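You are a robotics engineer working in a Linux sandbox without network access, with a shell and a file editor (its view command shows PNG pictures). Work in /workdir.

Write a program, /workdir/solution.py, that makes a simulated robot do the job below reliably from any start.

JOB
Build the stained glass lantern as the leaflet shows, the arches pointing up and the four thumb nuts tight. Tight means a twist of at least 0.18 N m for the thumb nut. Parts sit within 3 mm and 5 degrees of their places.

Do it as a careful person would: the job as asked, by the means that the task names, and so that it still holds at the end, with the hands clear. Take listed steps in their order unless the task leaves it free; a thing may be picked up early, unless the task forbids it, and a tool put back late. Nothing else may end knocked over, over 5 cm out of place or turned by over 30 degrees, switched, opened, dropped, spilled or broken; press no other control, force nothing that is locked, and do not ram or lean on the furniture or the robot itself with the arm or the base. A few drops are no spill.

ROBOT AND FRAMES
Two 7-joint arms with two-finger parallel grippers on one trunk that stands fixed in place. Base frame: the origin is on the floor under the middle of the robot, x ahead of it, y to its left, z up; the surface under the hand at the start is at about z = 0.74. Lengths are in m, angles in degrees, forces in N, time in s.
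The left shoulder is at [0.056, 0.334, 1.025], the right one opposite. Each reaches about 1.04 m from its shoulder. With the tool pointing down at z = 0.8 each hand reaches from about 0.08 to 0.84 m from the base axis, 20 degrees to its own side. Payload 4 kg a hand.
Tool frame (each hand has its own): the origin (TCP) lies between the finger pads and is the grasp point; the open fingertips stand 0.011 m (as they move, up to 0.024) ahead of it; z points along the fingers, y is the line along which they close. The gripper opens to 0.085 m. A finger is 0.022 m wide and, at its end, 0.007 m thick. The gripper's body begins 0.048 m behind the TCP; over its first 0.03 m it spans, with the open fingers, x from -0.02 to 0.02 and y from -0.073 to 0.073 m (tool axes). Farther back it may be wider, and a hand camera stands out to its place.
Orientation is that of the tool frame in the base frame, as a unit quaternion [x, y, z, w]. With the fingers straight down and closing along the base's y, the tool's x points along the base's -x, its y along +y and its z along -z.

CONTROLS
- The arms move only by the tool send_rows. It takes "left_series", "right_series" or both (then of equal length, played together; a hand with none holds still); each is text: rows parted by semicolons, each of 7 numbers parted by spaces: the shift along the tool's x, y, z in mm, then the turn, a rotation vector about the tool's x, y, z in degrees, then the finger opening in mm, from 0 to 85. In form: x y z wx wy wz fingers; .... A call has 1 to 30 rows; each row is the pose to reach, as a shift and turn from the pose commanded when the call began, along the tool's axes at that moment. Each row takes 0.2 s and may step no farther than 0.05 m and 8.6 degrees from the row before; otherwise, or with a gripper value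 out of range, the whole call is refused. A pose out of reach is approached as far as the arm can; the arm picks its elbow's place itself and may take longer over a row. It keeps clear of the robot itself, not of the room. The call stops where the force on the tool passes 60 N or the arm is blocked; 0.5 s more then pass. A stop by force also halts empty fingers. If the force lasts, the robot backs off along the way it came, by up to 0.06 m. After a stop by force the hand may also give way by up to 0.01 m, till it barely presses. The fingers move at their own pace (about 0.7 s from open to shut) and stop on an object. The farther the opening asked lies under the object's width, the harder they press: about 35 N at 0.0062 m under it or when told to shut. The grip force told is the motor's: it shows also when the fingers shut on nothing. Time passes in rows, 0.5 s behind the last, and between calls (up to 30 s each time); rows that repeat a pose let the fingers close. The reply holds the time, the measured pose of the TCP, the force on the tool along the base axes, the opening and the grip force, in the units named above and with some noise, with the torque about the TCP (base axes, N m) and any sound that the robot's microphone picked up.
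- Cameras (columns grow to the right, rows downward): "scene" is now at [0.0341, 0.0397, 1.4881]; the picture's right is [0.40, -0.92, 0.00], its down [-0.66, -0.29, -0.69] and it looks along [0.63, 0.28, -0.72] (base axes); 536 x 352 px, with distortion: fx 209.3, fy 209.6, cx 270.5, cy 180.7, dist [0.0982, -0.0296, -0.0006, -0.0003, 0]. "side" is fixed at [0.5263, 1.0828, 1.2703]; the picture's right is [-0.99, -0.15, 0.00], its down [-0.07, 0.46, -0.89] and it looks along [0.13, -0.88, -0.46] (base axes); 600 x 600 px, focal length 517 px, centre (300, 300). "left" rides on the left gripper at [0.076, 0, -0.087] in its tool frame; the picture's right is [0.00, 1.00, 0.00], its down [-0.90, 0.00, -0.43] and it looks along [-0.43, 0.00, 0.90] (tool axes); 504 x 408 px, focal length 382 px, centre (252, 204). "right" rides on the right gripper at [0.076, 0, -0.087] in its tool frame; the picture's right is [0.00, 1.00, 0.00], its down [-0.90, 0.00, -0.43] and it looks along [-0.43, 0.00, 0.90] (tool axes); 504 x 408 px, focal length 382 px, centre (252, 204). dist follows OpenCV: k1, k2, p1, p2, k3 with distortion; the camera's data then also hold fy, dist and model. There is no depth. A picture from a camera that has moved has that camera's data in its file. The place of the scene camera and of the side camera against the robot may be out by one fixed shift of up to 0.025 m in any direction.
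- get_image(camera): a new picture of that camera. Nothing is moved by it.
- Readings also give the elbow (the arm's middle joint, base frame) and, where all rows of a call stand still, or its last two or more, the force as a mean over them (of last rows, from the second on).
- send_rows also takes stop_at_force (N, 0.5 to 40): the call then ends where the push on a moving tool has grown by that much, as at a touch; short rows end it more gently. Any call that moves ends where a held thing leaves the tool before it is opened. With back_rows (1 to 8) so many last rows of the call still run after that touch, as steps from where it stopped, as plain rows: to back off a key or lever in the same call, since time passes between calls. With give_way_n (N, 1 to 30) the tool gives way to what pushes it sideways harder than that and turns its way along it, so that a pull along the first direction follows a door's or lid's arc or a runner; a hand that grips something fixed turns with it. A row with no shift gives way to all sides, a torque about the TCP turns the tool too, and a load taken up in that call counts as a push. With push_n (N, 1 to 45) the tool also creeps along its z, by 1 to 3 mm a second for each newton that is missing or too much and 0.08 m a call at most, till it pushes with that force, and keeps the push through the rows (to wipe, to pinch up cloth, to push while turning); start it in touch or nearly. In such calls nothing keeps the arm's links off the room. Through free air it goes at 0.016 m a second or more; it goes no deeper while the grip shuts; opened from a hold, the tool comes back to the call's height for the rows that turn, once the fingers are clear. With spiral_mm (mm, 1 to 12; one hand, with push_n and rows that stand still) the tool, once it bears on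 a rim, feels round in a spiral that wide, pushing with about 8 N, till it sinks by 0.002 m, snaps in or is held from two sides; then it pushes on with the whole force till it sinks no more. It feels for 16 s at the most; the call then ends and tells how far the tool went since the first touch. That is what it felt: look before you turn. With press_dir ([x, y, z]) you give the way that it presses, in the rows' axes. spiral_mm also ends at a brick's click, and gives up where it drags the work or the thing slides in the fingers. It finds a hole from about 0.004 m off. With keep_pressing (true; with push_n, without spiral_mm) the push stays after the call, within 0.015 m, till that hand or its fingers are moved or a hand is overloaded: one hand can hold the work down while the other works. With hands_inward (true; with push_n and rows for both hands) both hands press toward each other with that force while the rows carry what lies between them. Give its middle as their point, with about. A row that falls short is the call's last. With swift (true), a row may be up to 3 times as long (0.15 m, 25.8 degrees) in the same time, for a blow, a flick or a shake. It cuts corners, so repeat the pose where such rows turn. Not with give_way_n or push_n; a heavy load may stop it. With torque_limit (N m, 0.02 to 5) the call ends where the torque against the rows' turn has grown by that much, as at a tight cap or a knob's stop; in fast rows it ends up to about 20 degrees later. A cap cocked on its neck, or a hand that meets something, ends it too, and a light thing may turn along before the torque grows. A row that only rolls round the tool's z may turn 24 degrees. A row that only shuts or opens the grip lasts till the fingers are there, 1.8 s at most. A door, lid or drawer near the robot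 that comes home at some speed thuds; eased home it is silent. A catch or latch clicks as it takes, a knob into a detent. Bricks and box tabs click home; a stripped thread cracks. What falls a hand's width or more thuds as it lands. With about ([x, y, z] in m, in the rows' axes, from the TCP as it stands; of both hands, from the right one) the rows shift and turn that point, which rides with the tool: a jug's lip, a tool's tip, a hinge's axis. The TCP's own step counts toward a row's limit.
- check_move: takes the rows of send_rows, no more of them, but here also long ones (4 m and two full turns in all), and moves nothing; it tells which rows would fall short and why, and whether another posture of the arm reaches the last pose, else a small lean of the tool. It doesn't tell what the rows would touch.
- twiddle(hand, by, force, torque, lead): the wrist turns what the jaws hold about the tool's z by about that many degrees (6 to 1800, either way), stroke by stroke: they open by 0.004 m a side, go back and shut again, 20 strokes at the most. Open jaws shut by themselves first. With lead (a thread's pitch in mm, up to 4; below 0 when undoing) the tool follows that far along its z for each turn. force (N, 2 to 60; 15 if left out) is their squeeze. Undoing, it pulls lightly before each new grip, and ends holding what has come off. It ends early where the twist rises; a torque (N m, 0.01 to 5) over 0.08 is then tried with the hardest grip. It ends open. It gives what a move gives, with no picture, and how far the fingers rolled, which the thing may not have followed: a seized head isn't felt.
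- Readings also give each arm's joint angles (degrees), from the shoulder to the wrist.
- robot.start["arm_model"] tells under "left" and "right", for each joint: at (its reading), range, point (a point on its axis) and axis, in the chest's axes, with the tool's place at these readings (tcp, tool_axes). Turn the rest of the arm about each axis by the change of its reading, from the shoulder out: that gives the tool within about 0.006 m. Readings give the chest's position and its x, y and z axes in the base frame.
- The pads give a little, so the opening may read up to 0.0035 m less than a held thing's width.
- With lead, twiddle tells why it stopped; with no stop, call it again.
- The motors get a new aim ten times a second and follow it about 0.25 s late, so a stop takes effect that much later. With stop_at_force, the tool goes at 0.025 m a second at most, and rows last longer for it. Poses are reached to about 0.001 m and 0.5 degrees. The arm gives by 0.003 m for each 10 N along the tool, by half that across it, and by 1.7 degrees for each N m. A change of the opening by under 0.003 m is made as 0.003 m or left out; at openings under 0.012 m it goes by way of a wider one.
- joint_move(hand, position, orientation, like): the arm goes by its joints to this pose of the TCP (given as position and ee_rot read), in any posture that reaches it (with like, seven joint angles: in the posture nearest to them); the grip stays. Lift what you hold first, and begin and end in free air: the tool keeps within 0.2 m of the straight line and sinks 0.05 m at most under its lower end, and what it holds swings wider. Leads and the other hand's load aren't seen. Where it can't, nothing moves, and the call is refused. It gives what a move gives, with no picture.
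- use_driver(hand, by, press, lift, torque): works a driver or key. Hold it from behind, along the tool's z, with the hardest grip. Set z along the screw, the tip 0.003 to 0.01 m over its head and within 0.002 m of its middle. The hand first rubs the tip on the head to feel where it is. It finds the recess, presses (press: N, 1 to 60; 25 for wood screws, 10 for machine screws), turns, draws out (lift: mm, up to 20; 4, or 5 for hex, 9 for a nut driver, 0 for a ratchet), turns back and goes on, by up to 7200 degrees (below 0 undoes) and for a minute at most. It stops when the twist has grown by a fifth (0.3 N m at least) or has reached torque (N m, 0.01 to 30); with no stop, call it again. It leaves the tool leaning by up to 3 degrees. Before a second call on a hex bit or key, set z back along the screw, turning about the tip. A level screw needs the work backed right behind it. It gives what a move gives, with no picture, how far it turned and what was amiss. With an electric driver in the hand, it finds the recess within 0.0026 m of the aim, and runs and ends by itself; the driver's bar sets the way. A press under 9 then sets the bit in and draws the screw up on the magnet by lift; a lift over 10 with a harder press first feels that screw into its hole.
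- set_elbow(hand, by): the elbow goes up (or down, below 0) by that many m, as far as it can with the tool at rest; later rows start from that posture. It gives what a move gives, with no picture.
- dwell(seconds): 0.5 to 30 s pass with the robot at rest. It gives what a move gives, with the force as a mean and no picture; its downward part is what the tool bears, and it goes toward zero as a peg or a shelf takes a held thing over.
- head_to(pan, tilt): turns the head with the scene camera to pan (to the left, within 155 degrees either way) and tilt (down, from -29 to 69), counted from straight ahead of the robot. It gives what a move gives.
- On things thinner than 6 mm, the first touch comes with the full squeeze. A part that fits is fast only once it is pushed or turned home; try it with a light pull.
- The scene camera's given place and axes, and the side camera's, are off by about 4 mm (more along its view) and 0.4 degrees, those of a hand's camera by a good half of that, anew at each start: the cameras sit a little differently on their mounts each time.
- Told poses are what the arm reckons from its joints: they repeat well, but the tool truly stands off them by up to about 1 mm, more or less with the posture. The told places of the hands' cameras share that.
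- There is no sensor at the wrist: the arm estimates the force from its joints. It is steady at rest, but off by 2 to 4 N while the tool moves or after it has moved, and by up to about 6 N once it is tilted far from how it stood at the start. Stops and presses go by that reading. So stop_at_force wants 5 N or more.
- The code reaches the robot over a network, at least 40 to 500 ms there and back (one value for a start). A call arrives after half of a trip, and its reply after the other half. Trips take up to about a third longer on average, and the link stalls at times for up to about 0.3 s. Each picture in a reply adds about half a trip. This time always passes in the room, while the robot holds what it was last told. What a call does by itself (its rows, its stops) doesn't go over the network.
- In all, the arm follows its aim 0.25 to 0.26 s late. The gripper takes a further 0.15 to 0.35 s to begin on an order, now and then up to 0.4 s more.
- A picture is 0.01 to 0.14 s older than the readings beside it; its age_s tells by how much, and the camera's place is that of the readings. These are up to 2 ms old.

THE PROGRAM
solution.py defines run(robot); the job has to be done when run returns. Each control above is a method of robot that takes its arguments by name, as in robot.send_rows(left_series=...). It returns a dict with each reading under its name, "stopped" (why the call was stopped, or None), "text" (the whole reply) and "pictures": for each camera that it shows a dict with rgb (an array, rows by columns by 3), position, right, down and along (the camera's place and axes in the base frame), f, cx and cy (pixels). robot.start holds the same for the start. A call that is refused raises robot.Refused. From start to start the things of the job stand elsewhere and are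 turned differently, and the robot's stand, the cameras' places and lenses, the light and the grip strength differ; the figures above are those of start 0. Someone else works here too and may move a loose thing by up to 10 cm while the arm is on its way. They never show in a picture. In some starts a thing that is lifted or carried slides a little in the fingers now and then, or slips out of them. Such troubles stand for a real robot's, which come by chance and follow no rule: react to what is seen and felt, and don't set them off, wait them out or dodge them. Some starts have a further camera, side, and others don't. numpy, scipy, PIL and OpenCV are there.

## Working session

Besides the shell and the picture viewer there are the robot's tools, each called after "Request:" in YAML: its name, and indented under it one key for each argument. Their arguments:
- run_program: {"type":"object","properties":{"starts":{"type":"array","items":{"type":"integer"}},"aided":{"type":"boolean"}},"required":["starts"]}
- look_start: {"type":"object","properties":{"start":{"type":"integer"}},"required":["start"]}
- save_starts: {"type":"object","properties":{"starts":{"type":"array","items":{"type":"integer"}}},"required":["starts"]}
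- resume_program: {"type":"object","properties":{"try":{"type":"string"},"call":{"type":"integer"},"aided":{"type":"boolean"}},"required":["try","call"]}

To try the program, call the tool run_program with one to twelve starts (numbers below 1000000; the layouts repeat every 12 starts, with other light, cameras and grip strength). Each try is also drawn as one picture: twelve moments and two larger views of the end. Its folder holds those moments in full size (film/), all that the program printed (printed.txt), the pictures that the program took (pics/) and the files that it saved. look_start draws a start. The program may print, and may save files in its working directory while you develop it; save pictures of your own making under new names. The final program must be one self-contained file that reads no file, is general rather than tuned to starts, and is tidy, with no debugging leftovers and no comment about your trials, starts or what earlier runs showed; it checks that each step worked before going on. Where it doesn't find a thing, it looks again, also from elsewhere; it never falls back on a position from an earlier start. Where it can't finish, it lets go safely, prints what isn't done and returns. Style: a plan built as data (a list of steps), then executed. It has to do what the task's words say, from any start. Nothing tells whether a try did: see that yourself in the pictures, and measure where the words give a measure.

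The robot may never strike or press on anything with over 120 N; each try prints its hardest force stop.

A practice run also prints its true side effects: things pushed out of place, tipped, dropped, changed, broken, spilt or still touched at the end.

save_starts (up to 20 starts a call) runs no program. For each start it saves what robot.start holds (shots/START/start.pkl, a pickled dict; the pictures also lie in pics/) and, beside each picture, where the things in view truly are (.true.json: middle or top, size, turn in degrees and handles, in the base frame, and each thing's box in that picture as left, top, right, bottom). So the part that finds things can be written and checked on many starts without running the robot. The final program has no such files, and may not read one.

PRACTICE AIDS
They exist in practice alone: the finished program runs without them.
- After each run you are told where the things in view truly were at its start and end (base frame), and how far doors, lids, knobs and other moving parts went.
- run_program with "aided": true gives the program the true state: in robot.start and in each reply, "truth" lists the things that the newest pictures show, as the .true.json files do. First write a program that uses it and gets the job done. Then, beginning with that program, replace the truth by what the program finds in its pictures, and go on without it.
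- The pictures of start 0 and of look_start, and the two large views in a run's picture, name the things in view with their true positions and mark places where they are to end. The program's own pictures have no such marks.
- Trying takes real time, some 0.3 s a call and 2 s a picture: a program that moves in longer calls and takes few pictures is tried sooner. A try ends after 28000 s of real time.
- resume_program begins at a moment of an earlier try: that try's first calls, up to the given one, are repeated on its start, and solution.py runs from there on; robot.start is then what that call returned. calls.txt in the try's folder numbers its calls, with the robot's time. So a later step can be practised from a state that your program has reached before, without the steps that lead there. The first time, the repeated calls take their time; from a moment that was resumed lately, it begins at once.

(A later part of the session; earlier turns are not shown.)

View /workdir/v/arches026b.png

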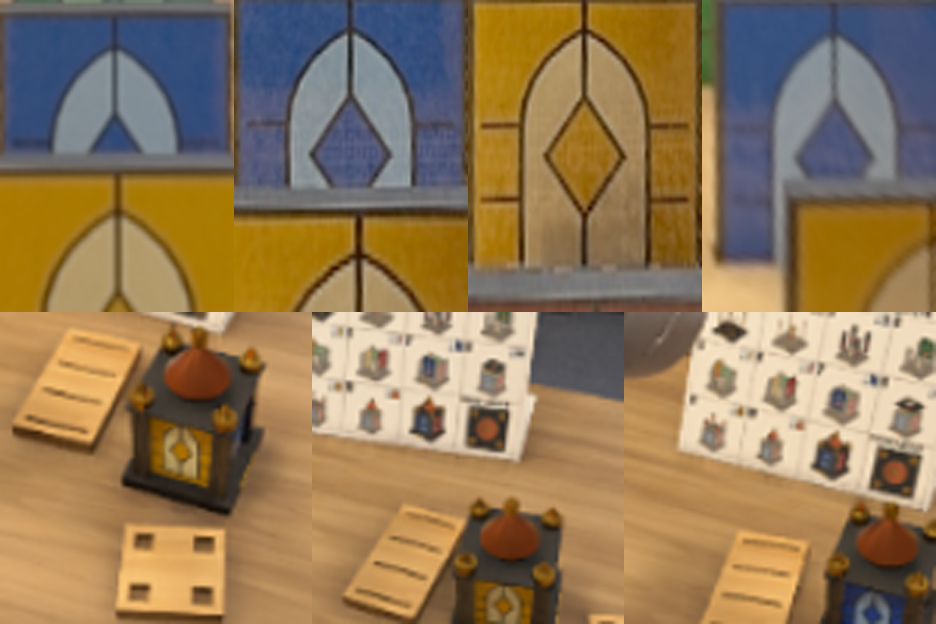

